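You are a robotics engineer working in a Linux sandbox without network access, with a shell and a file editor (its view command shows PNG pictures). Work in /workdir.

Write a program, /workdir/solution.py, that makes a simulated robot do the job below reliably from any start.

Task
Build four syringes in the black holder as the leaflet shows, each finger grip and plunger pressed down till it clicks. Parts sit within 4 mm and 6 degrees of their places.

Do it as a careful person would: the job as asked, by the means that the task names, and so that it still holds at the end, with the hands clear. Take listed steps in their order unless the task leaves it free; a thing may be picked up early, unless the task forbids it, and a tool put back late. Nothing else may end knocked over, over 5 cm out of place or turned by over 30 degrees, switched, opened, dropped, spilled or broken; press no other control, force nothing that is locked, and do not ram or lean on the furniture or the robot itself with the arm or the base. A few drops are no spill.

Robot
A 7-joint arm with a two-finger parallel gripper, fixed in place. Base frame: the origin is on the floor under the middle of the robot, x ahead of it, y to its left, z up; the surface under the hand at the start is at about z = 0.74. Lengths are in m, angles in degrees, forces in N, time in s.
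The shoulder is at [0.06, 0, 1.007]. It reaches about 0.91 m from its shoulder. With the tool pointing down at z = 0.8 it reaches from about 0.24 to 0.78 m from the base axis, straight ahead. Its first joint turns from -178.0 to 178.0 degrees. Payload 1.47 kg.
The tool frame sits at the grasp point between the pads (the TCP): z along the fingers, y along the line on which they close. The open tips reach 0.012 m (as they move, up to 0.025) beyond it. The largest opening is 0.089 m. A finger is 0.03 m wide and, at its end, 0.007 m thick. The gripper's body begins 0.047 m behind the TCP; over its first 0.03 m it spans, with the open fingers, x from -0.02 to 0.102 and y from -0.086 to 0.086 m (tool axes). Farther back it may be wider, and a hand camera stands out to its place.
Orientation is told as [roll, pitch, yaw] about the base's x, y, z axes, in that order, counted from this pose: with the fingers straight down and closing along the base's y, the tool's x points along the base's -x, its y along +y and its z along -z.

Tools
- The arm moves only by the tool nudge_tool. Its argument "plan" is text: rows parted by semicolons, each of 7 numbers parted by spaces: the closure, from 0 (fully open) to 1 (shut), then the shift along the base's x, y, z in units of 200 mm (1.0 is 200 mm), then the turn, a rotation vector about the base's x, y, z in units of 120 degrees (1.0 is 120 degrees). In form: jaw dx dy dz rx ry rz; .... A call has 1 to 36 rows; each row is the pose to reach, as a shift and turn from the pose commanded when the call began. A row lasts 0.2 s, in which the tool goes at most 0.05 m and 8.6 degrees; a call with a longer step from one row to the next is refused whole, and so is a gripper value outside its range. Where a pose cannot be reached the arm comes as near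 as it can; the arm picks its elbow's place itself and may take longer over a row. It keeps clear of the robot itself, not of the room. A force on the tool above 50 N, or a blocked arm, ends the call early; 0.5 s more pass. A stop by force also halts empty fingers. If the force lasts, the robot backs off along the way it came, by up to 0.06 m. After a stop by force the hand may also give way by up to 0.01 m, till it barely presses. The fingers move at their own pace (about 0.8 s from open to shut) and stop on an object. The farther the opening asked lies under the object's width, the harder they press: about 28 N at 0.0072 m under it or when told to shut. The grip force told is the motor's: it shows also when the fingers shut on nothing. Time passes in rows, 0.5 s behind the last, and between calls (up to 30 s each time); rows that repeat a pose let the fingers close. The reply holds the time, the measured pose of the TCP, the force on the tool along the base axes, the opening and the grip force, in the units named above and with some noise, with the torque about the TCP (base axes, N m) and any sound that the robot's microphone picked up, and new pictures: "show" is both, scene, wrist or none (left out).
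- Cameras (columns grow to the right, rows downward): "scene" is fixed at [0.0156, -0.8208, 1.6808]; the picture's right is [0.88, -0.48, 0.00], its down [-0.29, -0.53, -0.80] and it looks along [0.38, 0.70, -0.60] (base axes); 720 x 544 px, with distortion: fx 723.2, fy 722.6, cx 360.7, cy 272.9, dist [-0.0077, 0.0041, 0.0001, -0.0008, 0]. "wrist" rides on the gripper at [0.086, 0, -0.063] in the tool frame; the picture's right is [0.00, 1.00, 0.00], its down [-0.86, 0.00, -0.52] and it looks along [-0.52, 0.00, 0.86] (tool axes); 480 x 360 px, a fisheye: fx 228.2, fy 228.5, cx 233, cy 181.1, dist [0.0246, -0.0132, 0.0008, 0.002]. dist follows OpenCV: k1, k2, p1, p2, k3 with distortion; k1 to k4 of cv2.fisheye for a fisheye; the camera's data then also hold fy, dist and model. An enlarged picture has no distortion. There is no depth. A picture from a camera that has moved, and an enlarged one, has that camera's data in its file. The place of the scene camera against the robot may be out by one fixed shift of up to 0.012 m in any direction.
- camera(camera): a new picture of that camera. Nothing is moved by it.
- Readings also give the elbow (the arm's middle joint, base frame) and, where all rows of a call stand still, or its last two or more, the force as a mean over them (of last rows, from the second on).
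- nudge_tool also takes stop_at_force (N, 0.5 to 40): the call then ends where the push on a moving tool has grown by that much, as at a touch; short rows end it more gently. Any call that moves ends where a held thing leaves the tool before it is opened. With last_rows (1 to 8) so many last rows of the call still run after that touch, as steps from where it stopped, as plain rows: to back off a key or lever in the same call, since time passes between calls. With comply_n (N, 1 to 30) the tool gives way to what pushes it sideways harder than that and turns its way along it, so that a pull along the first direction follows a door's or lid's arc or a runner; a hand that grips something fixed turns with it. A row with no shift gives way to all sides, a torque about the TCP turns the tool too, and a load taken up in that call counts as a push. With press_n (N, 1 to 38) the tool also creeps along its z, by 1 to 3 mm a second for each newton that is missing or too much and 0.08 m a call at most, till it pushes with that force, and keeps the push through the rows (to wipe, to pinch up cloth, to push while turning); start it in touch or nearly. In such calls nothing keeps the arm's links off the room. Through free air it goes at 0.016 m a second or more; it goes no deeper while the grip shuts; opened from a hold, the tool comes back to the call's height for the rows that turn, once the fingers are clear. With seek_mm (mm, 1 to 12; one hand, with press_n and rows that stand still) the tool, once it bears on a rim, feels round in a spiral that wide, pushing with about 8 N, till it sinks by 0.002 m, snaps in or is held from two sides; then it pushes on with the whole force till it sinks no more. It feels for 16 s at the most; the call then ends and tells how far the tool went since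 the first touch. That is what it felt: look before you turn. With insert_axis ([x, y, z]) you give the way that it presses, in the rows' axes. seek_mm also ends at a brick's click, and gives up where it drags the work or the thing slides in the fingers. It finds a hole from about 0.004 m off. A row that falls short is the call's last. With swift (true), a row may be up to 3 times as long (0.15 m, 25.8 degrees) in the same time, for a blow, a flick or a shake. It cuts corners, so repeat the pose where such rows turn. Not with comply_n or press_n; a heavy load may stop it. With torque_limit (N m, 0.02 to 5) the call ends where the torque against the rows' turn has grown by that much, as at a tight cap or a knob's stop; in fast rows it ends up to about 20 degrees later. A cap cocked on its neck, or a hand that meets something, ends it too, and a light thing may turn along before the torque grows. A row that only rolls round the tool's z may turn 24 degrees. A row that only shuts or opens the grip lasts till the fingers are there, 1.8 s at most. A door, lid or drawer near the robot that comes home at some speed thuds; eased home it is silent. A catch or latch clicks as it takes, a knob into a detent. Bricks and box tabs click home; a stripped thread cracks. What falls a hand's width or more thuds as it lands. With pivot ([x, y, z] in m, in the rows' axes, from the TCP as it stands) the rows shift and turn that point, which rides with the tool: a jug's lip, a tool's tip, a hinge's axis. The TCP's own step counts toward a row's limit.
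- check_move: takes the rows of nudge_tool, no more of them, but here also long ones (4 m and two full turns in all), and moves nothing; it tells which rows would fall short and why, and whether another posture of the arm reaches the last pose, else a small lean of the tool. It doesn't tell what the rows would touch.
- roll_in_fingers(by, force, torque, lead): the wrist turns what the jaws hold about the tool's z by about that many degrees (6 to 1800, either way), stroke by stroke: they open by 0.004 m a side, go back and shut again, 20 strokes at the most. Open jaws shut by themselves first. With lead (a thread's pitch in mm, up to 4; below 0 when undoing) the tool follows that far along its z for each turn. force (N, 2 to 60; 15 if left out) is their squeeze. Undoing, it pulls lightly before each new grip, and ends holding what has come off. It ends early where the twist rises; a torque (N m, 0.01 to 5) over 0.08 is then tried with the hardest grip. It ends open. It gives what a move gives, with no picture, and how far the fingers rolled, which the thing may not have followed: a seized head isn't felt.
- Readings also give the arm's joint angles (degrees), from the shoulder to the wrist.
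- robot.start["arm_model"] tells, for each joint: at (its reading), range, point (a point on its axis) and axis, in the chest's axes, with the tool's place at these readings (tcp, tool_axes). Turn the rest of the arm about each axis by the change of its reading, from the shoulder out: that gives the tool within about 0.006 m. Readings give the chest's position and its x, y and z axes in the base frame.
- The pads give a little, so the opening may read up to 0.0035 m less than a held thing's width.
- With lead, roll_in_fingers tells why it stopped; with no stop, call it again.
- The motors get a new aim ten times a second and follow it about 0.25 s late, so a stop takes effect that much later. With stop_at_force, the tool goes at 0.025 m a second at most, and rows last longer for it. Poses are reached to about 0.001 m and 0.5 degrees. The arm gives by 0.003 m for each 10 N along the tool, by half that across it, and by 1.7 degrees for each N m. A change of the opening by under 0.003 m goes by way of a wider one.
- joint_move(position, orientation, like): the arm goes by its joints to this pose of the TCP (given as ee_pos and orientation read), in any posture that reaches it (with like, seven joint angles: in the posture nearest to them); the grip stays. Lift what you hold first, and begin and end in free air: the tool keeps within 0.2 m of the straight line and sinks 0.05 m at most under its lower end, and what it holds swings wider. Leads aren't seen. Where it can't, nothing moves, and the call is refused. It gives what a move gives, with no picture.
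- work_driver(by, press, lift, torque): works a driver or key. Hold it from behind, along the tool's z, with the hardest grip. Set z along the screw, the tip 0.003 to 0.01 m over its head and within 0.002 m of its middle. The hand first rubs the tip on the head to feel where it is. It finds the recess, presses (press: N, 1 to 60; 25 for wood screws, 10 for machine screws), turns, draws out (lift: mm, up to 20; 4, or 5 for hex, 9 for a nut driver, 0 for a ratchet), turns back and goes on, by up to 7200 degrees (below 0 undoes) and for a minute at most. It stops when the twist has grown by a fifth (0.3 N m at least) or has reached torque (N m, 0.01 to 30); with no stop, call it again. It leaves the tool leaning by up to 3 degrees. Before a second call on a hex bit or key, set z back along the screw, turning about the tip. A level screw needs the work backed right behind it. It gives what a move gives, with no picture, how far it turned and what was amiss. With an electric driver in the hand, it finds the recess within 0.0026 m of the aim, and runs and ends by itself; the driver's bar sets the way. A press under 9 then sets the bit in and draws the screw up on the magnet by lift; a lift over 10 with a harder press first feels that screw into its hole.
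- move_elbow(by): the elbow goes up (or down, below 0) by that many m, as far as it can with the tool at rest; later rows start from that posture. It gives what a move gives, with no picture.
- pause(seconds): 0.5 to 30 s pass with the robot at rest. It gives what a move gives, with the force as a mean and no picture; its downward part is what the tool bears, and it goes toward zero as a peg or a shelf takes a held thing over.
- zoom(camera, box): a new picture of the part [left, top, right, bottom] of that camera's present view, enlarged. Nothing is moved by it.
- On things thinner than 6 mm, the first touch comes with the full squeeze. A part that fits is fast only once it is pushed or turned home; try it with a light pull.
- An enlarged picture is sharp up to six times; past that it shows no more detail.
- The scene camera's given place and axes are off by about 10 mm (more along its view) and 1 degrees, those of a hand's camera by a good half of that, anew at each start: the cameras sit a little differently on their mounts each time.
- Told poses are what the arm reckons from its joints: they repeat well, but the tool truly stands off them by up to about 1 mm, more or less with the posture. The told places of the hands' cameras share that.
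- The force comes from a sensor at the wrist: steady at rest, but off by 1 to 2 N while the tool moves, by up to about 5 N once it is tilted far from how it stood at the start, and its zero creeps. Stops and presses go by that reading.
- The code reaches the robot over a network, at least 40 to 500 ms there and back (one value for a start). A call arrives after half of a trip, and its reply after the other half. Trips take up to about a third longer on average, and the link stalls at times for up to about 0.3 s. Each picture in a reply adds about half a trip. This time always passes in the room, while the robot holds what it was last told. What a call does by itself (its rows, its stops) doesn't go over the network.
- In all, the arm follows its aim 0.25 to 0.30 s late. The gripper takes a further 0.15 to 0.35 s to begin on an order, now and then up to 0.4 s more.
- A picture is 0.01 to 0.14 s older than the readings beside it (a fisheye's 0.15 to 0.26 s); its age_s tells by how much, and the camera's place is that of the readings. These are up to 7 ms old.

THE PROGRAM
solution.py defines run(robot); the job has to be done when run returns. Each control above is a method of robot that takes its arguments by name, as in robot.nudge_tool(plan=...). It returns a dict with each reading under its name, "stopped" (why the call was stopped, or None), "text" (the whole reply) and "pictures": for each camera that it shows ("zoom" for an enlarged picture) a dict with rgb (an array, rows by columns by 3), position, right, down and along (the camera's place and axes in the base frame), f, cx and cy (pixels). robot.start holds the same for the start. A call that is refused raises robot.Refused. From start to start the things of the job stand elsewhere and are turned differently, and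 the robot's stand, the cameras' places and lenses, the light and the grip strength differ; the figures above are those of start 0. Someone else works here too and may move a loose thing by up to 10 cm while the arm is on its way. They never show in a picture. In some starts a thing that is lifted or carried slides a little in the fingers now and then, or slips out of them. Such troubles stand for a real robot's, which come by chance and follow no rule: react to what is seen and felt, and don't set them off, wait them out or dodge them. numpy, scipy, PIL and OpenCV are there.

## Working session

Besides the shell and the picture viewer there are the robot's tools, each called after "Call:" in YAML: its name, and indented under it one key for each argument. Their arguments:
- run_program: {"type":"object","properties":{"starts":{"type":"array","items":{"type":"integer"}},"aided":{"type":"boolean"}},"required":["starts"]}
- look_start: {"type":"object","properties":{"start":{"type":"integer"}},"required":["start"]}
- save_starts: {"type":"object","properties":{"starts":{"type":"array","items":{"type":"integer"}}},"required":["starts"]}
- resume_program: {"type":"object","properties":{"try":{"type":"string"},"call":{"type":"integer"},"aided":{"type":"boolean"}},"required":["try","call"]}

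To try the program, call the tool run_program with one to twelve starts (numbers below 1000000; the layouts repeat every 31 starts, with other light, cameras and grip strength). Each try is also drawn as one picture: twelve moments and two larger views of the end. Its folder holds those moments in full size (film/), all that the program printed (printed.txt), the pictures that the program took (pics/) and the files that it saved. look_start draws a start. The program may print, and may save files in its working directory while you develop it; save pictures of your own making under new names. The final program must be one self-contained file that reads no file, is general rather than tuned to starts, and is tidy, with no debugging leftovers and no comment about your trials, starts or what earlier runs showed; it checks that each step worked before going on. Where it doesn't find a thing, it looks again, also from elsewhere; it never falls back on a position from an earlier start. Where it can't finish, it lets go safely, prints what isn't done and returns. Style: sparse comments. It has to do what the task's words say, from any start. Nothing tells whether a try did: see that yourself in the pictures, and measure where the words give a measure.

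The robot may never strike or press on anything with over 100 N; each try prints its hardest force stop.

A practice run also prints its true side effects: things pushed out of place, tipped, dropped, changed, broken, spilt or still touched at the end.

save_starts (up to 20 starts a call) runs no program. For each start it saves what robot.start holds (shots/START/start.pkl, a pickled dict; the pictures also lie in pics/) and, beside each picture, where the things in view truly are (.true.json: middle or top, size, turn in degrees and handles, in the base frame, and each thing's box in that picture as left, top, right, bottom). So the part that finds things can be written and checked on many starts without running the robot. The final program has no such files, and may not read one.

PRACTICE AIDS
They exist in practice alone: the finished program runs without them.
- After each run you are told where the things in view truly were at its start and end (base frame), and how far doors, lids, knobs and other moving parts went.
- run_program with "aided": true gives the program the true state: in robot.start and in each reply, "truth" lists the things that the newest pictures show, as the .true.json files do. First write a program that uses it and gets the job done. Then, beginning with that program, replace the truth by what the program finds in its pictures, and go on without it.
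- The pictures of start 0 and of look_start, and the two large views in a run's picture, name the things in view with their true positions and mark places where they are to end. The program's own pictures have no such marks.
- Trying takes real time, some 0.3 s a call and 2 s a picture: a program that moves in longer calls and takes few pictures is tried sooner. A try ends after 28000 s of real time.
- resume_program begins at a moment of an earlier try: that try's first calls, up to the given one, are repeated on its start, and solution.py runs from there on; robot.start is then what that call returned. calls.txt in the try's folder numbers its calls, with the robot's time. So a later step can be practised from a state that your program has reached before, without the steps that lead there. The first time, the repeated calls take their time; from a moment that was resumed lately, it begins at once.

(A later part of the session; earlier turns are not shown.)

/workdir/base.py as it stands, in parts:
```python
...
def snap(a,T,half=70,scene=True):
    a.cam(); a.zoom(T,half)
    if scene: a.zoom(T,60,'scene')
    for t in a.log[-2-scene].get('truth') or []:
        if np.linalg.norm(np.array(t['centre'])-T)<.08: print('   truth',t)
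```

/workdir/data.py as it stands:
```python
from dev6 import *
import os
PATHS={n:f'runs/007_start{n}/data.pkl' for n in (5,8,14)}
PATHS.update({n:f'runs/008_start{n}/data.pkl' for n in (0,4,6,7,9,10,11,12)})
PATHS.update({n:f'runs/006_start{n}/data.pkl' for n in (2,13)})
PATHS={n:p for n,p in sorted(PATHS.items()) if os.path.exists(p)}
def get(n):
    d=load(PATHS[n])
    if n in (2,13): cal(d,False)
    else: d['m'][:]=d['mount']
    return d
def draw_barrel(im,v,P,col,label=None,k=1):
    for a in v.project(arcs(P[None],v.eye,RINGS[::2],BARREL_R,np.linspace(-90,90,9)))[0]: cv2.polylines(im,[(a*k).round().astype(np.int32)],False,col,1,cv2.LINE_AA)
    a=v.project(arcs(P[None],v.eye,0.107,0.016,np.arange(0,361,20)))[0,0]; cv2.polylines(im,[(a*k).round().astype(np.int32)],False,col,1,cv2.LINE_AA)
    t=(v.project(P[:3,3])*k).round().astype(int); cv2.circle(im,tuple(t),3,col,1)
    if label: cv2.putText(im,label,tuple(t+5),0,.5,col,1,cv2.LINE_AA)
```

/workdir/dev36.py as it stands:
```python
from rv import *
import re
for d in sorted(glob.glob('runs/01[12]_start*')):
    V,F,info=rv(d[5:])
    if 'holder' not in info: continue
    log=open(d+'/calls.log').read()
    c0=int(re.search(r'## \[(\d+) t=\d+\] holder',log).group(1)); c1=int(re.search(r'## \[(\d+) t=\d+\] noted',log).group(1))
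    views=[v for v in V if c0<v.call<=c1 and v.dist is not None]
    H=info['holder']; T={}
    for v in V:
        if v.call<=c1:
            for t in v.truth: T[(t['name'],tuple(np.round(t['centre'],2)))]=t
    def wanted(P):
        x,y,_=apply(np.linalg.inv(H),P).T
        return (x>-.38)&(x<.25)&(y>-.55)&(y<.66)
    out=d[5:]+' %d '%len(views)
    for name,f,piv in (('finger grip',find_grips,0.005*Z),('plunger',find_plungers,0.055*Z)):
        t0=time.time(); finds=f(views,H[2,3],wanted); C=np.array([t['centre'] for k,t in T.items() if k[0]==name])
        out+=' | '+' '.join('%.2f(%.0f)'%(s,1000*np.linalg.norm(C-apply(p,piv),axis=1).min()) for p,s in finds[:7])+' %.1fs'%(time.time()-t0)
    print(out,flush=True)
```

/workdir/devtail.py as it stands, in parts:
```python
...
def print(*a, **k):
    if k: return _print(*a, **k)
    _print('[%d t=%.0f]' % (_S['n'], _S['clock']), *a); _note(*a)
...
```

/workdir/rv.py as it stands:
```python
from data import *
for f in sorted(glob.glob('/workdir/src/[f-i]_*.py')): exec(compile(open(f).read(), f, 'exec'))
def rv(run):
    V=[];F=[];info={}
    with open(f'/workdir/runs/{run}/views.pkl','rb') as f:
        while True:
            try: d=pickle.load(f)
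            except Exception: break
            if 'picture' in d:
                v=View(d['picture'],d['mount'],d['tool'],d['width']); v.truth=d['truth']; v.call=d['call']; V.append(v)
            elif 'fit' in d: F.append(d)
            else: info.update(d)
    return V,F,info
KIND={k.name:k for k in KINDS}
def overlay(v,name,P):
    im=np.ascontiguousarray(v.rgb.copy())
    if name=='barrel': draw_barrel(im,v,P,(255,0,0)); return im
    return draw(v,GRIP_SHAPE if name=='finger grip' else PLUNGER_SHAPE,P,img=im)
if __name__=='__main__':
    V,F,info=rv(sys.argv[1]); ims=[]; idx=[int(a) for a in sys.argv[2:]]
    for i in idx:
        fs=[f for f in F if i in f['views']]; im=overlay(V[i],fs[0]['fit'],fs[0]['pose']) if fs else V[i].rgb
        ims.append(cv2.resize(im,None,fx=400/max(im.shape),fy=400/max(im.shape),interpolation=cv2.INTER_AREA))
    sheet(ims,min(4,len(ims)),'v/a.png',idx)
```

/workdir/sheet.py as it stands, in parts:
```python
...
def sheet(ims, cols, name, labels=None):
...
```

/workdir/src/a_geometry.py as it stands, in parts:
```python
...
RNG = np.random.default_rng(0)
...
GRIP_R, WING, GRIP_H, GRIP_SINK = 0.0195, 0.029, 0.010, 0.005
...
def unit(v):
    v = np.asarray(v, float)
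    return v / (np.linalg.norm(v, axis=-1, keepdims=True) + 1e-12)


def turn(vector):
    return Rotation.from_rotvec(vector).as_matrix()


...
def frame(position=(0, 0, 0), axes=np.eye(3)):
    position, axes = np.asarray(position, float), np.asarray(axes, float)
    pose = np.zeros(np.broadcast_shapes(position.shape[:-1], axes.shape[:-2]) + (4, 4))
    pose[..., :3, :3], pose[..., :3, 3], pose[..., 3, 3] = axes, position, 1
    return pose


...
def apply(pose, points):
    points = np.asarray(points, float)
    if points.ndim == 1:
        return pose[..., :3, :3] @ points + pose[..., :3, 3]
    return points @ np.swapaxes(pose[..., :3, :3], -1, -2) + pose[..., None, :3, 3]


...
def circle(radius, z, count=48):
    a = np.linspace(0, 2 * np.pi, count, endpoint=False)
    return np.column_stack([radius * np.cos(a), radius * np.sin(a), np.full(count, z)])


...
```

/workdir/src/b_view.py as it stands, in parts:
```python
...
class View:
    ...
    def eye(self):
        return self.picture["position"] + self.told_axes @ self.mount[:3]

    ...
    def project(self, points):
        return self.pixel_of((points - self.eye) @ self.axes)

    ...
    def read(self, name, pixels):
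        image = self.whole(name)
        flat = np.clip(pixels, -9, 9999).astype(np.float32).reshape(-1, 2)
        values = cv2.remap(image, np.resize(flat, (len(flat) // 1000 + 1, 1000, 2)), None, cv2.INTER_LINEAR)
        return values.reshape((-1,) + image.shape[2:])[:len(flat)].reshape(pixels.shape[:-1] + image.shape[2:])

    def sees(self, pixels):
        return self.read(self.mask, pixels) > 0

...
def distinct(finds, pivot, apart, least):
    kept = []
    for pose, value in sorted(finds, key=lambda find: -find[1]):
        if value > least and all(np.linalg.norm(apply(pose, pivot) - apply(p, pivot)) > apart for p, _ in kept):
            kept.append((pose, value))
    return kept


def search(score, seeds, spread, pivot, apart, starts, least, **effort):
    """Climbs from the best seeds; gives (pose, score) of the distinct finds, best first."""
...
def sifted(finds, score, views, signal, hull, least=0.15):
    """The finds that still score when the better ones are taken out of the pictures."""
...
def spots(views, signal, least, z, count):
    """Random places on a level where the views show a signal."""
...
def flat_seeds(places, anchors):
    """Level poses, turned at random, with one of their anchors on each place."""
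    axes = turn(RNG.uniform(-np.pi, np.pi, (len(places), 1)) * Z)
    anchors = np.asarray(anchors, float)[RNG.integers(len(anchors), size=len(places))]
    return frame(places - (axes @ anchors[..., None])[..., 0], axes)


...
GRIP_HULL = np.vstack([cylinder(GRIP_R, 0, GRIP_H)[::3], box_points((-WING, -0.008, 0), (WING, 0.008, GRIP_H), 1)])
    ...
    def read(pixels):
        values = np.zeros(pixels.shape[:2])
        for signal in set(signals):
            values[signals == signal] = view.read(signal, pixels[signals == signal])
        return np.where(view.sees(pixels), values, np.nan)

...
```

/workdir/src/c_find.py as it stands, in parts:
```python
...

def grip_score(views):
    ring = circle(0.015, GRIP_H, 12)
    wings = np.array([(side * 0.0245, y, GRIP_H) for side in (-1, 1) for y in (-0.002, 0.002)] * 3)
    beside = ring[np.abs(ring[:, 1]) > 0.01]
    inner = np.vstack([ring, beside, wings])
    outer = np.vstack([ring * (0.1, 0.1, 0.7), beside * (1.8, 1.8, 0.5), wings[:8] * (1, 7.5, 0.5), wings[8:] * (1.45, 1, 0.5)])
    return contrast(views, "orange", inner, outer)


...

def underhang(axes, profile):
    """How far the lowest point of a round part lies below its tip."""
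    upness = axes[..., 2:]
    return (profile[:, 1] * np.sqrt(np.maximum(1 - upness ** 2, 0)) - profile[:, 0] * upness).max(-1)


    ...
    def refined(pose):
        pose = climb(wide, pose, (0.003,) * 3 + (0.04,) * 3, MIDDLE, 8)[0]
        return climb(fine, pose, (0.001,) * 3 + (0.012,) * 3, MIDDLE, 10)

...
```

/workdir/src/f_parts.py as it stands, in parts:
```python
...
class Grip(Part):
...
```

Call:
run_program:
  starts: [93,94,96,98,100]

```text
start 93: the program ran to its end; ended at 1384 s after 772 calls; force stops 0; side effects: none; picture: runs/014_start93/film.png
truly, at the start (base frame, m): glass barrel middle [0.515, 0.351, 0.793], turned 159.0 degrees; glass barrel middle [0.588, 0.23, 0.793], turned -63.0 degrees; glass barrel middle [0.689, 0.377, 0.793], turned 24.0 degrees; glass barrel middle [0.454, 0.164, 0.752], turned 38.0 degrees; finger grip middle [0.446, 0.086, 0.745], turned 12.0 degrees; plunger middle [0.613, -0.199, 0.807], turned -58.0 degrees; finger grip middle [0.438, 0.42, 0.745], turned 143.0 degrees; plunger middle [0.64, -0.242, 0.807], turned -38.0 degrees; finger grip middle [0.32, 0.109, 0.745], turned -79.0 degrees; plunger middle [0.666, -0.284, 0.807], turned -18.0 degrees; finger grip middle [0.642, 0.142, 0.745], turned 28.0 degrees; plunger middle [0.692, -0.327, 0.807], turned 2.0 degrees; barrel stand middle [0.608, 0.358, 0.767], turned 0.0 degrees
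truly, at the end (base frame, m): glass barrel middle [0.515, 0.351, 0.793], turned 159.0 degrees; glass barrel middle [0.588, 0.23, 0.793], turned -63.0 degrees; glass barrel middle [0.689, 0.377, 0.793], turned 24.0 degrees; glass barrel middle [0.454, 0.164, 0.752], turned 38.0 degrees; finger grip middle [0.446, 0.086, 0.745], turned 12.0 degrees; plunger middle [0.613, -0.199, 0.807], turned -58.0 degrees; finger grip middle [0.219, 0.559, 0.745], turned 171.0 degrees; plunger middle [0.64, -0.242, 0.807], turned -38.0 degrees; finger grip middle [0.377, 0.398, 0.769], turned 151.0 degrees; plunger middle [0.666, -0.284, 0.807], turned -18.0 degrees; finger grip middle [0.642, 0.142, 0.745], turned 28.0 degrees; plunger middle [0.692, -0.327, 0.807], turned 2.0 degrees; leaflet middle [0.815, 0.11, 0.873], turned -87.0 degrees; plunger stand middle [0.653, -0.263, 0.755], turned 32.0 degrees; plunger case middle [0.888, -0.307, 0.782], turned -89.0 degrees
[772 t=1383] CRASH Traceback (most recent call last):
  File "solution.py", line 1935, in run
    try: _run(rec)
         ~~~~^^^^^
  File "solution.py", line 1962, in _run
    new = [p for p in b.loose_of(Grip) if p not in others][0]
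          ~~~~~~~~~~~~~~~~~~~~~~~~~~~~~~~~~~~~~~~~~~~~~~~~^^^
IndexError: list index out of range

start 94: the program ran to its end; ended at 1207 s after 835 calls; force stops 0; side effects: none; picture: runs/014_start94/film.png
truly, at the start (base frame, m): glass barrel middle [0.492, 0.248, 0.793], turned 1.0 degrees; glass barrel middle [0.518, 0.372, 0.793], turned 124.0 degrees; glass barrel middle [0.637, 0.507, 0.793], turned 99.0 degrees; glass barrel middle [0.413, 0.08, 0.793], turned -23.0 degrees; finger grip middle [0.562, 0.307, 0.745], turned -91.0 degrees; plunger middle [0.679, -0.161, 0.807], turned -98.0 degrees; finger grip middle [0.367, -0.078, 0.745], turned -158.0 degrees; plunger middle [0.672, -0.21, 0.807], turned -78.0 degrees; finger grip middle [0.463, -0.077, 0.745], turned -143.0 degrees; plunger middle [0.665, -0.26, 0.807], turned -58.0 degrees; finger grip middle [0.672, -0.052, 0.745], turned 126.0 degrees; plunger middle [0.659, -0.309, 0.807], turned -38.0 degrees
truly, at the end (base frame, m): glass barrel middle [0.492, 0.248, 0.793], turned 1.0 degrees; glass barrel middle [0.518, 0.372, 0.793], turned 124.0 degrees; glass barrel middle [0.637, 0.507, 0.793], turned 99.0 degrees; glass barrel middle [0.413, 0.08, 0.793], turned -23.0 degrees; finger grip middle [0.562, 0.307, 0.745], turned -91.0 degrees; plunger middle [0.679, -0.161, 0.807], turned -98.0 degrees; finger grip middle [0.433, -0.347, 0.745], turned 12.0 degrees; plunger middle [0.672, -0.21, 0.807], turned -78.0 degrees; finger grip middle [0.376, 0.458, 0.745], turned -137.0 degrees; plunger middle [0.665, -0.26, 0.807], turned -58.0 degrees; finger grip middle [0.672, -0.052, 0.745], turned 126.0 degrees; plunger middle [0.659, -0.309, 0.807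], turned -38.0 degrees; barrel stand middle [0.658, 0.358, 0.767], turned 0.0 degrees

start 96: the program ran to its end; ended at 607 s after 342 calls; force stops 0; side effects: none; picture: runs/014_start96/film.png
truly, at the start (base frame, m): glass barrel middle [0.539, 0.327, 0.793], turned 127.0 degrees; glass barrel middle [0.414, 0.107, 0.793], turned 50.0 degrees; glass barrel middle [0.669, 0.502, 0.793], turned -135.0 degrees; glass barrel middle [0.458, 0.042, 0.793], turned -145.0 degrees; finger grip middle [0.329, 0.132, 0.745], turned -18.0 degrees; plunger middle [0.546, -0.233, 0.807], turned -98.0 degrees; finger grip middle [0.306, -0.126, 0.745], turned 130.0 degrees; plunger middle [0.539, -0.282, 0.807], turned -78.0 degrees; finger grip middle [0.639, 0.147, 0.745], turned -169.0 degrees; plunger middle [0.532, -0.332, 0.807], turned -58.0 degrees; finger grip middle [0.693, -0.159, 0.745], turned 60.0 degrees; plunger middle [0.524, -0.381, 0.807], turned -38.0 degrees
truly, at the end (base frame, m): glass barrel middle [0.539, 0.327, 0.793], turned 127.0 degrees; glass barrel middle [0.414, 0.107, 0.793], turned 50.0 degrees; glass barrel middle [0.669, 0.502, 0.793], turned -135.0 degrees; glass barrel middle [0.458, 0.042, 0.793], turned -145.0 degrees; finger grip middle [0.329, 0.132, 0.745], turned -18.0 degrees; plunger middle [0.546, -0.233, 0.807], turned -98.0 degrees; finger grip middle [0.247, 0.448, 0.745], turned 95.0 degrees; plunger middle [0.539, -0.282, 0.807], turned -78.0 degrees; finger grip middle [0.639, 0.147, 0.745], turned -169.0 degrees; plunger middle [0.532, -0.332, 0.807], turned -58.0 degrees; finger grip middle [0.383, 0.433, 0.745], turned -84.0 degrees; plunger middle [0.524, -0.381, 0.807],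 turned -38.0 degrees

start 98: the program ran to its end; ended at 540 s after 320 calls; force stops 0; side effects: none; picture: runs/014_start98/film.png
truly, at the start (base frame, m): glass barrel middle [0.464, 0.133, 0.793], turned 19.0 degrees; glass barrel middle [0.553, 0.36, 0.793], turned -17.0 degrees; glass barrel middle [0.469, 0.281, 0.753], turned 140.0 degrees; glass barrel middle [0.552, 0.512, 0.793], turned -152.0 degrees; finger grip middle [0.508, 0.346, 0.745], turned -20.0 degrees; plunger middle [0.651, -0.197, 0.807], turned -86.0 degrees; finger grip middle [0.386, 0.255, 0.745], turned 104.0 degrees; plunger middle [0.655, -0.247, 0.807], turned -66.0 degrees; finger grip middle [0.656, 0.137, 0.745], turned 168.0 degrees; plunger middle [0.658, -0.297, 0.807], turned -46.0 degrees; finger grip middle [0.424, -0.188, 0.745], turned -40.0 degrees; plunger middle [0.662, -0.347, 0.807], turned -26.0 degrees; barrel stand middle [0.605, 0.358, 0.767], turned 4.0 degrees
truly, at the end (base frame, m): glass barrel middle [0.464, 0.133, 0.793], turned 19.0 degrees; glass barrel middle [0.553, 0.36, 0.793], turned -17.0 degrees; glass barrel middle [0.469, 0.281, 0.753], turned 140.0 degrees; glass barrel middle [0.552, 0.512, 0.793], turned -152.0 degrees; finger grip middle [0.508, 0.346, 0.745], turned -20.0 degrees; plunger middle [0.651, -0.197, 0.807], turned -86.0 degrees; finger grip middle [0.386, 0.255, 0.745], turned 104.0 degrees; plunger middle [0.655, -0.247, 0.807], turned -66.0 degrees; finger grip middle [0.656, 0.137, 0.745], turned 168.0 degrees; plunger middle [0.658, -0.297, 0.807], turned -46.0 degrees; finger grip middle [0.454, -0.368, 0.759], turned -57.0 degrees; plunger middle [0.662, -0.347, 0.807], turned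 -26.0 degrees; plunger stand middle [0.656, -0.272, 0.755], turned 4.0 degrees; plunger case middle [0.888, -0.307, 0.782], turned -89.0 degrees; blue plug middle [0.699, -0.549, 0.747], turned 0.0 degrees; red plug middle [0.733, -0.561, 0.747], turned 0.0 degrees
[320 t=539] CRASH Traceback (most recent call last):
  File "solution.py", line 1935, in run
    try: _run(rec)
         ~~~~^^^^^
  File "solution.py", line 1962, in _run
    new = [p for p in b.loose_of(Grip) if p not in others][0]
          ~~~~~~~~~~~~~~~~~~~~~~~~~~~~~~~~~~~~~~~~~~~~~~~~^^^
IndexError: list index out of range

start 100: the program ran to its end; ended at 1546 s after 910 calls; force stops 0; side effects: none; picture: runs/014_start100/film.png
truly, at the start (base frame, m): glass barrel middle [0.481, 0.448, 0.793], turned 95.0 degrees; glass barrel middle [0.7, 0.562, 0.793], turned -178.0 degrees; glass barrel middle [0.437, 0.311, 0.793], turned 37.0 degrees; glass barrel middle [0.688, 0.513, 0.793], turned -110.0 degrees; finger grip middle [0.376, 0.277, 0.745], turned 105.0 degrees; plunger middle [0.612, -0.085, 0.807], turned -82.0 degrees; finger grip middle [0.414, -0.047, 0.745], turned 104.0 degrees; plunger middle [0.619, -0.134, 0.807], turned -62.0 degrees; finger grip middle [0.511, -0.119, 0.745], turned -103.0 degrees; plunger middle [0.626, -0.184, 0.807], turned -42.0 degrees; finger grip middle [0.408, 0.136, 0.745], turned -146.0 degrees; plunger middle [0.633, -0.233, 0.807], turned -22.0 degrees
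truly, at the end (base frame, m): glass barrel middle [0.481, 0.448, 0.793], turned 95.0 degrees; glass barrel middle [0.7, 0.562, 0.793], turned -178.0 degrees; glass barrel middle [0.437, 0.311, 0.793], turned 37.0 degrees; glass barrel middle [0.688, 0.513, 0.793], turned -110.0 degrees; finger grip middle [0.446, 0.601, 0.745], turned -179.0 degrees; plunger middle [0.612, -0.085, 0.807], turned -82.0 degrees; finger grip middle [0.42, -0.279, 0.745], turned 109.0 degrees; plunger middle [0.619, -0.134, 0.807], turned -62.0 degrees; finger grip middle [0.511, -0.119, 0.745], turned -103.0 degrees; plunger middle [0.626, -0.184, 0.807], turned -42.0 degrees; finger grip middle [0.243, 0.487, 0.745], turned -178.0 degrees; plunger middle [0.633, -0.233, 0.807], turned -22.0 degrees; barrel stand middle [0.608, 0.458, 0.767], turned 0.0 degrees
```

```bash
cd /workdir
grep -h "FLIP" runs/014_start*/calls.log | cut -d' ' -f5- | sort | awk '{printf "%s; ", $0} END{print ""}' | fold -w 3000; grep -h "trouble" runs/014_start*/calls.log | cut -c1-120 | cut -d' ' -f4- | sort | uniq -c
```

```text
easy L69 tilt13 spin32 h4 OK (-26 -5); easy L69 tilt13 spin32 h5 OK (-29 -8); easy L76 tilt20 spin16 h18 FAIL (-45 3); easy L76 tilt20 spin16 h19 OK (-36 3); easy L76 tilt20 spin32 h20 FAIL (-36 6); easy L76 tilt20 spin32 h20 OK (-34 2); easy L76 tilt20 spin32 h20 OK (-37 7); easy L76 tilt20 spin32 h20 OK (-38 -12); easy L84 tilt28 spin16 h36 OK (-40 12); easy L84 tilt28 spin16 h36 OK (42 7); easy L84 tilt28 spin32 h37 OK (-27 12); easy L84 tilt28 spin32 h37 OK (-50 -6); easy L84 tilt28 spin32 h38 OK (-26 -6); hard L69 tilt13 spin0 h4 FAIL (36 -0); hard L69 tilt13 spin0 h4 FAIL (38 1); hard L69 tilt13 spin16 h3 FAIL (-26 35); hard L69 tilt13 spin16 h4 FAIL (36 -1); hard L69 tilt13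 spin32 h4 FAIL (1 -36); hard L69 tilt13 spin32 h4 FAIL (2 -33); hard L69 tilt13 spin32 h4 FAIL (34 -27); hard L69 tilt13 spin32 h5 FAIL (-1 37); hard L69 tilt13 spin32 h5 FAIL (2 36); hard L69 tilt13 spin32 h5 FAIL (32 -29); hard L76 tilt20 spin16 h19 OK (-40 7); hard L76 tilt20 spin32 h20 FAIL (44 25); hard L76 tilt20 spin32 h20 FAIL (7 -36); hard L76 tilt20 spin32 h20 OK (-39 4); hard L76 tilt20 spin32 h21 FAIL (38 -22); hard L76 tilt20 spin90 h29 OK (-51 3); hard L84 tilt28 spin0 h37 FAIL (36 -0); hard L84 tilt28 spin0 h38 OK (-32 0); hard L84 tilt28 spin16 h36 OK (-46 -4); hard L84 tilt28 spin16 h37 OK (-35 2); hard L84 tilt28 spin16 h37 OK (-41 3); hard L84 tilt28 spin16 h37 OK (-43 -6); hard L84 tilt28 spin32 h37 FAIL (36 7); hard L84 tilt28 spin32 h37 FAIL (41 -1); hard L84 tilt28 spin32 h37 FAIL (59 1); hard L84 tilt28 spin32 h38 FAIL (18 -45); hard L84 tilt28 spin32 h38 FAIL (45 -9); hard L84 tilt28 spin32 h38 FAIL (56 -21); hard L84 tilt28 spin32 h38 FAIL (56 7); hard L84 tilt28 spin32 h38 OK (90 -2); 
      2 trouble a finger grip is not where it was
      1 trouble stopped in row 11: the held thing left the tool; the commanded pose is now the measured one
      2 trouble stopped in row 14: the held thing left the tool; the commanded pose is now the measured one
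      3 trouble stopped in row 18: the held thing left the tool; the commanded pose is now the measured one
      1 trouble stopped in row 20: the held thing left the tool; the commanded pose is now the measured one
      1 trouble stopped in row 32: the held thing left the tool; the commanded pose is now the measured one
     11 trouble the arm fell short
```

```bash
cd /workdir; for s in 93 98; do grep "^## " runs/014_start$s/calls.log | awk '/ASIDE/{n=0; delete a} {a[n++]=$0} END{for(i=0;i<n && i<14;i++) print a[i]}' | cut -c1-170; echo; done
```

```text
## [709 t=1253] ASIDE finger grip
## [713 t=1264]   fit finger grip v[313] NO q=0.12/0.17 [0.3784 0.4094 0.8056] tilt 61.9
## [716 t=1271]   fit finger grip v[313, 314] NO q=0.11/0.11 [0.3784 0.4094 0.8056] tilt 61.9
## [736 t=1285] noted finger grip: [0.446 0.087 0.745]* [0.642 0.143 0.745]* [0.218 0.56  0.745]* [0.374 0.414 0.745]
## [736 t=1285] looked around for finger grip
## [739 t=1294]   fit finger grip v[331] NO q=0.27/0.27 [0.3736 0.4136 0.7447] tilt 0.0
## [742 t=1301]   fit finger grip v[331, 332] NO q=0.16/0.16 [0.3736 0.4136 0.7447] tilt 0.0
## [758 t=1341] noted finger grip: [0.446 0.087 0.745]* [0.642 0.143 0.745]* [0.218 0.56  0.745]* [0.368 0.418 0.746] [ 0.823 -0.207  0.746]
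## [758 t=1341] surveyed again
## [761 t=1352]   fit finger grip v[338] NO q=0.24/0.24 [0.368  0.4183 0.7463] tilt 0.0
## [764 t=1360]   fit finger grip v[338, 339] NO q=0.13/0.13 [0.368  0.4183 0.7463] tilt 0.0
## [768 t=1370]   fit finger grip v[340] NO q=0.28/0.29 [ 0.8233 -0.207   0.7464] tilt 0.0
## [772 t=1383]   fit finger grip v[340, 341] NO q=0.21/0.21 [ 0.8233 -0.207   0.7464] tilt 0.0
## [772 t=1383] CRASH Traceback (most recent call last):

## [249 t=411] ASIDE finger grip
## [253 t=419]   fit finger grip v[107] NO q=0.20/0.22 [ 0.4369 -0.3416  0.7743] tilt 77.1
## [256 t=425]   fit finger grip v[107, 108] NO q=0.12/0.12 [ 0.4369 -0.3416  0.7743] tilt 77.1
## [277 t=438] noted finger grip: [0.655 0.137 0.745]* [0.384 0.254 0.745]* [0.507 0.346 0.745]* [ 0.45  -0.369  0.747]
## [277 t=438] looked around for finger grip
## [280 t=444]   fit finger grip v[126] NO q=0.25/0.25 [ 0.4499 -0.3694  0.747 ] tilt 0.0
## [283 t=450]   fit finger grip v[126, 127] NO q=0.19/0.19 [ 0.4499 -0.3694  0.747 ] tilt 0.0
## [299 t=487] noted finger grip: [0.655 0.137 0.745]* [0.384 0.254 0.745]* [0.507 0.346 0.745]* [ 0.45  -0.39   0.745] [ 0.822 -0.209  0.748] [ 0.826 -0.338  0.747]
## [299 t=487] surveyed again
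## [302 t=494]   fit finger grip v[133] NO q=0.12/0.15 [ 0.4496 -0.3896  0.7448] tilt 0.0
## [305 t=501]   fit finger grip v[133, 134] NO q=0.11/0.12 [ 0.4496 -0.3896  0.7448] tilt 0.0
## [308 t=509]   fit finger grip v[135] NO q=0.20/0.20 [ 0.8219 -0.2086  0.7478] tilt 0.0
## [312 t=521]   fit finger grip v[135, 136] NO q=0.18/0.18 [ 0.8219 -0.2086  0.7478] tilt 0.0
## [315 t=526]   fit finger grip v[137] NO q=0.14/0.19 [ 0.8261 -0.3376  0.7469] tilt 0.0
```

```bash
cd /workdir; cat > dev41.py <<'EOF'
from rv import *
ims=[];lab=[]
for run,idx in (('014_start93',(313,314,331,332)),('014_start98',(107,108,126,127))):
    V,F,info=rv(run)
    for i in idx: ims.append(cv2.resize(V[i].rgb,(300,300),interpolation=cv2.INTER_AREA)); lab.append(i)
    print([(i,v.call,v.dist is not None) for i,v in enumerate(V) if idx[1]<i<idx[2] and v.dist is not None])
sheet(ims,4,'v/a.png',lab)
EOF
python3 dev41.py
```

```text
[(315, 719, True), (323, 729, True)]
[(109, 259, True), (118, 270, True)]
```

View /workdir/v/a.png

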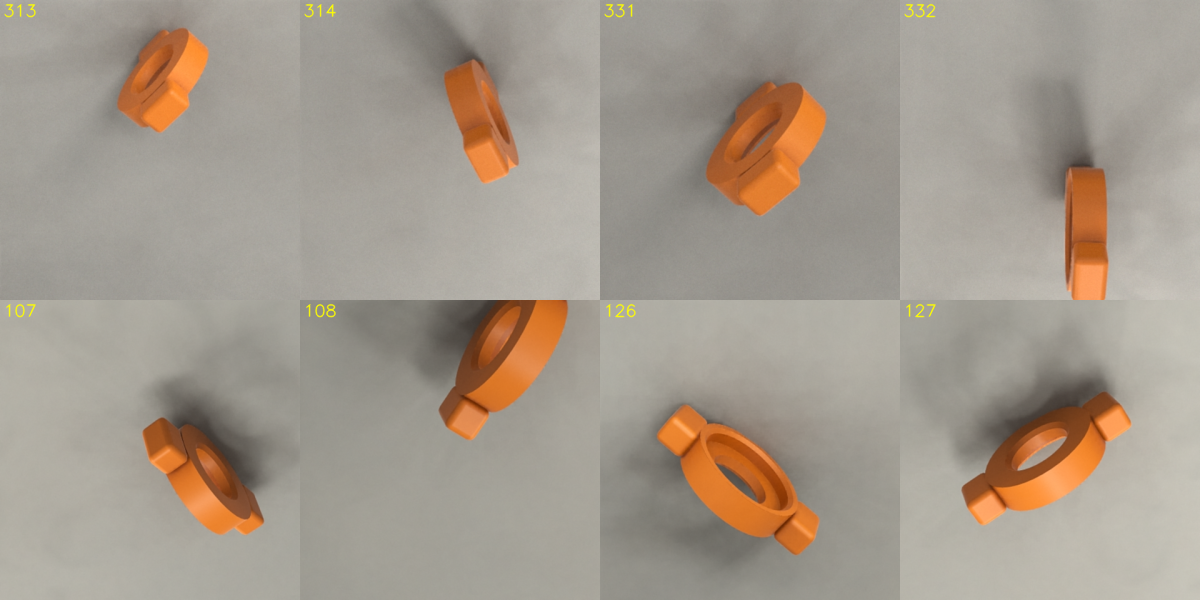

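```bash
cd /workdir; python3 - <<'EOF'
def sub(path, old, new, count=1):
    s=open(path).read()
    assert s.count(old)==count, (path, old, s.count(old))
    open(path,'w').write(s.replace(old,new))
f='src/c_find.py'
s=open(f).read()
a,b=s.index('def grip_score'),s.index('def underhang')
s=s[:a]+'''def grip_score(views, table=None):
    """Scores poses by the orange on a grip's ring and wings and inside its outline, against that outside."""
    ways = circle(1, 0, 16)[:, :2]
    core = np.vstack([circle(0.015, 0.0075, 10), np.outer((-0.025, -0.022, -0.018, 0.018, 0.022, 0.025), X) + 0.005 * Z])

    def score(poses):
        hull, total, weight = apply(poses, GRIP_HULL), 0, 0
        for view in views:
            pixels = view.project(hull)
            rim = np.take_along_axis(pixels, (pixels @ ways.T).argmax(1)[..., None], 1)
            step = ways * (0.003 * view.focal[0] / np.linalg.norm(poses[:, :3, 3] - view.eye, axis=1))[:, None, None]
            outer = rim + 1.3 * step
            for inner in (rim - step, view.project(apply(poses, core))):
                seen = view.sees(inner) & view.sees(outer)
                total = total + (seen * np.minimum(view.read("orange", inner) - view.read("orange", outer), 0.6)).sum(1)
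                weight = weight + seen.sum(1)
        gap = 0 if table is None else np.abs(hull[..., 2].min(1) - table - 0.003)
        return total / (weight + 10) - 20 * np.maximum(gap - 0.005, 0)
    return score


def find_grips(views, table, wanted, count=16):
    """Grips that lie flat, stand on their edge or lean on something."""
    flat = flat_seeds(spots(views, "orange", 0.6, table + GRIP_H, 8000), circle(0.015, GRIP_H))
    places = spots(views, "orange", 0.6, table + 0.022, 12000)
    angles = RNG.uniform((0, 0.1, 0), (2 * np.pi, 3, np.pi), (len(places), 3))
    axes = Rotation.from_euler("ZXZ", np.minimum(angles, (7, np.pi / 2, 7))).as_matrix() if len(places) else np.eye(3)
    tilted = frame(places + RNG.normal(0, 0.008, places.shape), axes)
    tilted[:, 2, 3] = table - (tilted[:, 2, :3] @ GRIP_HULL.T).min(1)
    score = grip_score(views, table)
    finds = [find for seeds, lean in ((flat, 0), (tilted, 0.25)) for find in search(
        score, seeds[wanted(seeds[:, :3, 3])], (0.004, 0.004, 0.001 + 0.012 * lean, lean, lean, 0.3), GRIP_H / 2 * Z,
        0.025, count, 0.15, rounds=9, count=100)]
    return sifted(distinct(finds, GRIP_H / 2 * Z, 0.02, 0.15), score, views, "orange", GRIP_HULL)


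'''+s[b:]
open(f,'w').write(s)
EOF
cat > dev42.py <<'EOF'
from rv import *
def show(F): return ' '.join('%.2f %s t%.0f s%.0f;'%(s,apply(p,.005*Z).round(3),np.degrees(np.arccos(p[2,2])),np.degrees(np.arcsin(abs(p[2,0])))) for p,s in F)
for run,groups,c in (('014_start93',((315,323),(331,332),(331,),(314,),(313,),(332,),(333,334,335,336,337)),(0.377,0.398)),('014_start98',((109,118),(126,127),(126,),(127,),(107,),(128,129,130,131,132)),(0.454,-0.368))):
    V,F,info=rv(run); T=info['holder'][2,3]
    for g in groups:
        t0=time.time(); vs=[V[i] for i in g]; f=find_grips(vs,T,lambda P:np.linalg.norm(P[:,:2]-c,axis=1)<0.08)
        q=Grip.refined(vs,f[0][0],T) if f else None
        print(run,g,show(f),'->',show([q]) if q else None,'%.1f'%(time.time()-t0))
EOF
python3 dev42.py; sed -i "s/(('finger grip',find_grips,0.005\*Z),('plunger',find_plungers,0.055\*Z))/(('finger grip',find_grips,0.005*Z),)/; s/'%.2f(%.0f)'%(s,/'%.2f(t%.0f %.0f)'%(s,np.degrees(np.arccos(p[2,2])),/" dev36.py; python3 dev36.py
```

```text
014_start93 (315, 323) 0.52 [0.376 0.4   0.768] t97 s83; -> 0.15 [0.377 0.402 0.767] t96 s84; 0.8
014_start93 (331, 332) 0.50 [0.378 0.399 0.77 ] t88 s88; -> 1.00 [0.377 0.399 0.77 ] t90 s90; 0.9
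014_start93 (331,) 0.46 [0.376 0.402 0.769] t86 s71; -> 0.58 [0.377 0.399 0.768] t85 s71; 0.5
014_start93 (314,) 0.46 [0.372 0.397 0.765] t88 s45; -> 0.68 [0.375 0.397 0.765] t92 s44; 0.6
014_start93 (313,) 0.46 [0.373 0.4   0.768] t60 s58; -> 0.65 [0.375 0.4   0.768] t61 s59; 0.4
014_start93 (332,) 0.46 [0.379 0.4   0.77 ] t81 s64; -> 0.78 [0.378 0.4   0.77 ] t84 s65; 0.5
014_start93 (333, 334, 335, 336, 337) 0.51 [0.376 0.399 0.768] t93 s85; -> 0.20 [0.377 0.399 0.769] t93 s85; 1.7
014_start98 (109, 118) 0.49 [ 0.453 -0.368  0.758] t93 s2; -> 0.59 [ 0.454 -0.369  0.759] t90 s2; 0.9
014_start98 (126, 127) 0.52 [ 0.453 -0.368  0.759] t93 s16; -> 1.00 [ 0.453 -0.368  0.759] t90 s15; 0.9
014_start98 (126,) 0.46 [ 0.453 -0.368  0.76 ] t54 s2; -> 0.43 [ 0.452 -0.368  0.762] t48 s2; 0.5
014_start98 (127,) 0.46 [ 0.458 -0.368  0.769] t61 s51; 0.16 [ 0.446 -0.369  0.747] t0 s0; -> 0.35 [ 0.459 -0.366  0.768] t63 s52; 0.5
014_start98 (107,) 0.46 [ 0.452 -0.366  0.763] t68 s33; 0.17 [ 0.46  -0.381  0.746] tnan s0; -> 0.56 [ 0.457 -0.367  0.765] t68 s32; 0.5
014_start98 (128, 129, 130, 131, 132) 0.48 [ 0.452 -0.369  0.759] t74 s23; -> 0.05 [ 0.452 -0.37   0.758] t74 s23; 1.5
011_start1 5  | 0.51(t10 4) 0.51(t10 3) 0.50(t0 2) 0.43(t5 1) 2.0s
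011_start10 5  | 0.52(t7 3) 0.51(t9 4) 0.49(t3 3) 0.44(t1 3) 2.1s
011_start11 5  | 0.52(t15 4) 0.50(t4 1) 0.50(t6 3) 0.49(t0 1) 1.8s
011_start12 5  | 0.49(t0 6) 0.49(t0 5) 0.48(t9 5) 0.44(t0 4) 1.9s
011_start13 5  | 0.53(t0 1) 0.53(t2 1) 0.51(t0 2) 0.51(t1 2) 1.8s
011_start15 5  | 0.52(t1 2) 0.52(t1 2) 0.52(t3 2) 0.49(t6 2) 1.9s
011_start2 5  | 0.52(t5 1) 0.51(t4 1) 0.48(t3 1) 0.45(t0 1) 2.0s
011_start3 5  | 0.53(t5 2) 0.50(t2 1) 0.49(t3 2) 0.45(t0 2) 2.0s
011_start5 5  | 0.52(t9 3) 0.50(t5 1) 0.48(t0 1) 0.47(t5 1) 1.6s
012_start2 5  | 0.52(t10 2) 0.52(t12 3) 0.48(t4 1) 0.45(t0 1) 1.8s
012_start35 5  | 0.52(t11 5) 0.51(t4 4) 0.51(t5 3) 0.50(t5 4) 1.8s
012_start37 5  | 0.53(t7 3) 0.51(t8 3) 0.49(t0 2) 0.47(t7 2) 1.7s
012_start38 5  | 0.52(t4 2) 0.51(t4 1) 0.49(t6 2) 0.48(t8 2) 1.7s
012_start39 5  | 0.52(t0 1) 0.52(t4 1) 0.50(t6 2) 0.49(t8 4) 1.7s
012_start40 5  | 0.51(t11 5) 0.51(t4 3) 0.51(t4 3) 0.47(t0 3) 2.0s
012_start45 5  | 0.53(t7 2) 0.52(t11 4) 0.50(t0 1) 0.48(t7 2) 1.8s/workdir/dev42.py:2: RuntimeWarning: invalid value encountered in arccos
  def show(F): return ' '.join('%.2f %s t%.0f s%.0f;'%(s,apply(p,.005*Z).round(3),np.degrees(np.arccos(p[2,2])),np.degrees(np.arcsin(abs(p[2,0])))) for p,s in F)
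```

```bash
cd /workdir; cat > dev35.py <<'EOF'
from rv import *
R=[]
OVER=frame(GRIP_H*Z,turn(np.pi*X))
def cue(v,P):
    f=unit(v.eye-apply(P,.005*Z))@P[:3,2]
    if f<0: P=P@OVER
    a,b=(v.read('orange',v.project(apply(P,circle(0.0075,z)))).mean() for z in (0.0075,0.0025))
    return abs(f),a-b
for d in sorted(glob.glob('runs/01[23]_start*')):
    V,F,info=rv(d[5:])
    for f in F:
        if f['fit']!='finger grip' or not f['ok'] or f['table'] is None or f['pose'][2,3]>0.77: continue
        v=V[f['views'][-1]]; P=f['pose']
        T=[t for t in v.truth if t['name']=='finger grip']
        if not T: continue
        t=min(T,key=lambda t:np.linalg.norm(t['centre']-P[:3,3]))
        if np.linalg.norm(t['centre']-P[:3,3])<0.015: R.append((t['tilt']>90,*cue(v,P)))
R=np.array(R)
for lo,hi in ((0.2,.45),(.45,.55),(.55,.65),(.65,.75),(.75,.85),(.85,.92),(.92,1)):
    m=(R[:,1]>lo)&(R[:,1]<=hi)
    print(lo,hi,*['%d %s'%(k.sum(),np.percentile(R[k,2],[0,50,100]).round(2) if k.sum() else '') for k in (m&(R[:,0]==0),m&(R[:,0]==1))])
for run,g,c,all_ in (('014_start93',(331,332),(0.377,0.398),(313,314,331,332)),('014_start98',(126,127),(0.454,-0.368),(107,126,127))):
    V,F,info=rv(run); T=info['holder'][2,3]; vs=[V[i] for i in g]
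    P=Grip.refined(vs,find_grips(vs,T,lambda P:np.linalg.norm(P[:,:2]-c,axis=1)<0.08)[0][0],T)[0]
    print([(i,np.round(cue(V[i],P),2)) for i in all_])
EOF
python3 dev35.py
```

```text
0.2 0.45 6 [-0.25 -0.09 -0.  ] 13 [-0.1   0.08  0.26]
0.45 0.55 4 [-0.13 -0.04  0.11] 9 [0.19 0.22 0.25]
0.55 0.65 2 [-0.16 -0.05  0.06] 0 
0.65 0.75 59 [-0.25 -0.16 -0.04] 12 [0.33 0.39 0.42]
0.75 0.85 58 [-0.29 -0.17 -0.06] 11 [0.26 0.31 0.34]
0.85 0.92 77 [-0.15 -0.08  0.03] 27 [0.15 0.21 0.26]
0.92 1 3 [0.01 0.02 0.03] 1 [0.05 0.05 0.05]
[(313, array([ 0.31, -0.01])), (314, array([ 0.16, -0.16])), (331, array([ 0.35, -0.01])), (332, array([ 0.08, -0.  ]))]
[(107, array([ 0.29, -0.02])), (126, array([ 0.41, -0.02])), (127, array([ 0.43, -0.01]))]
```

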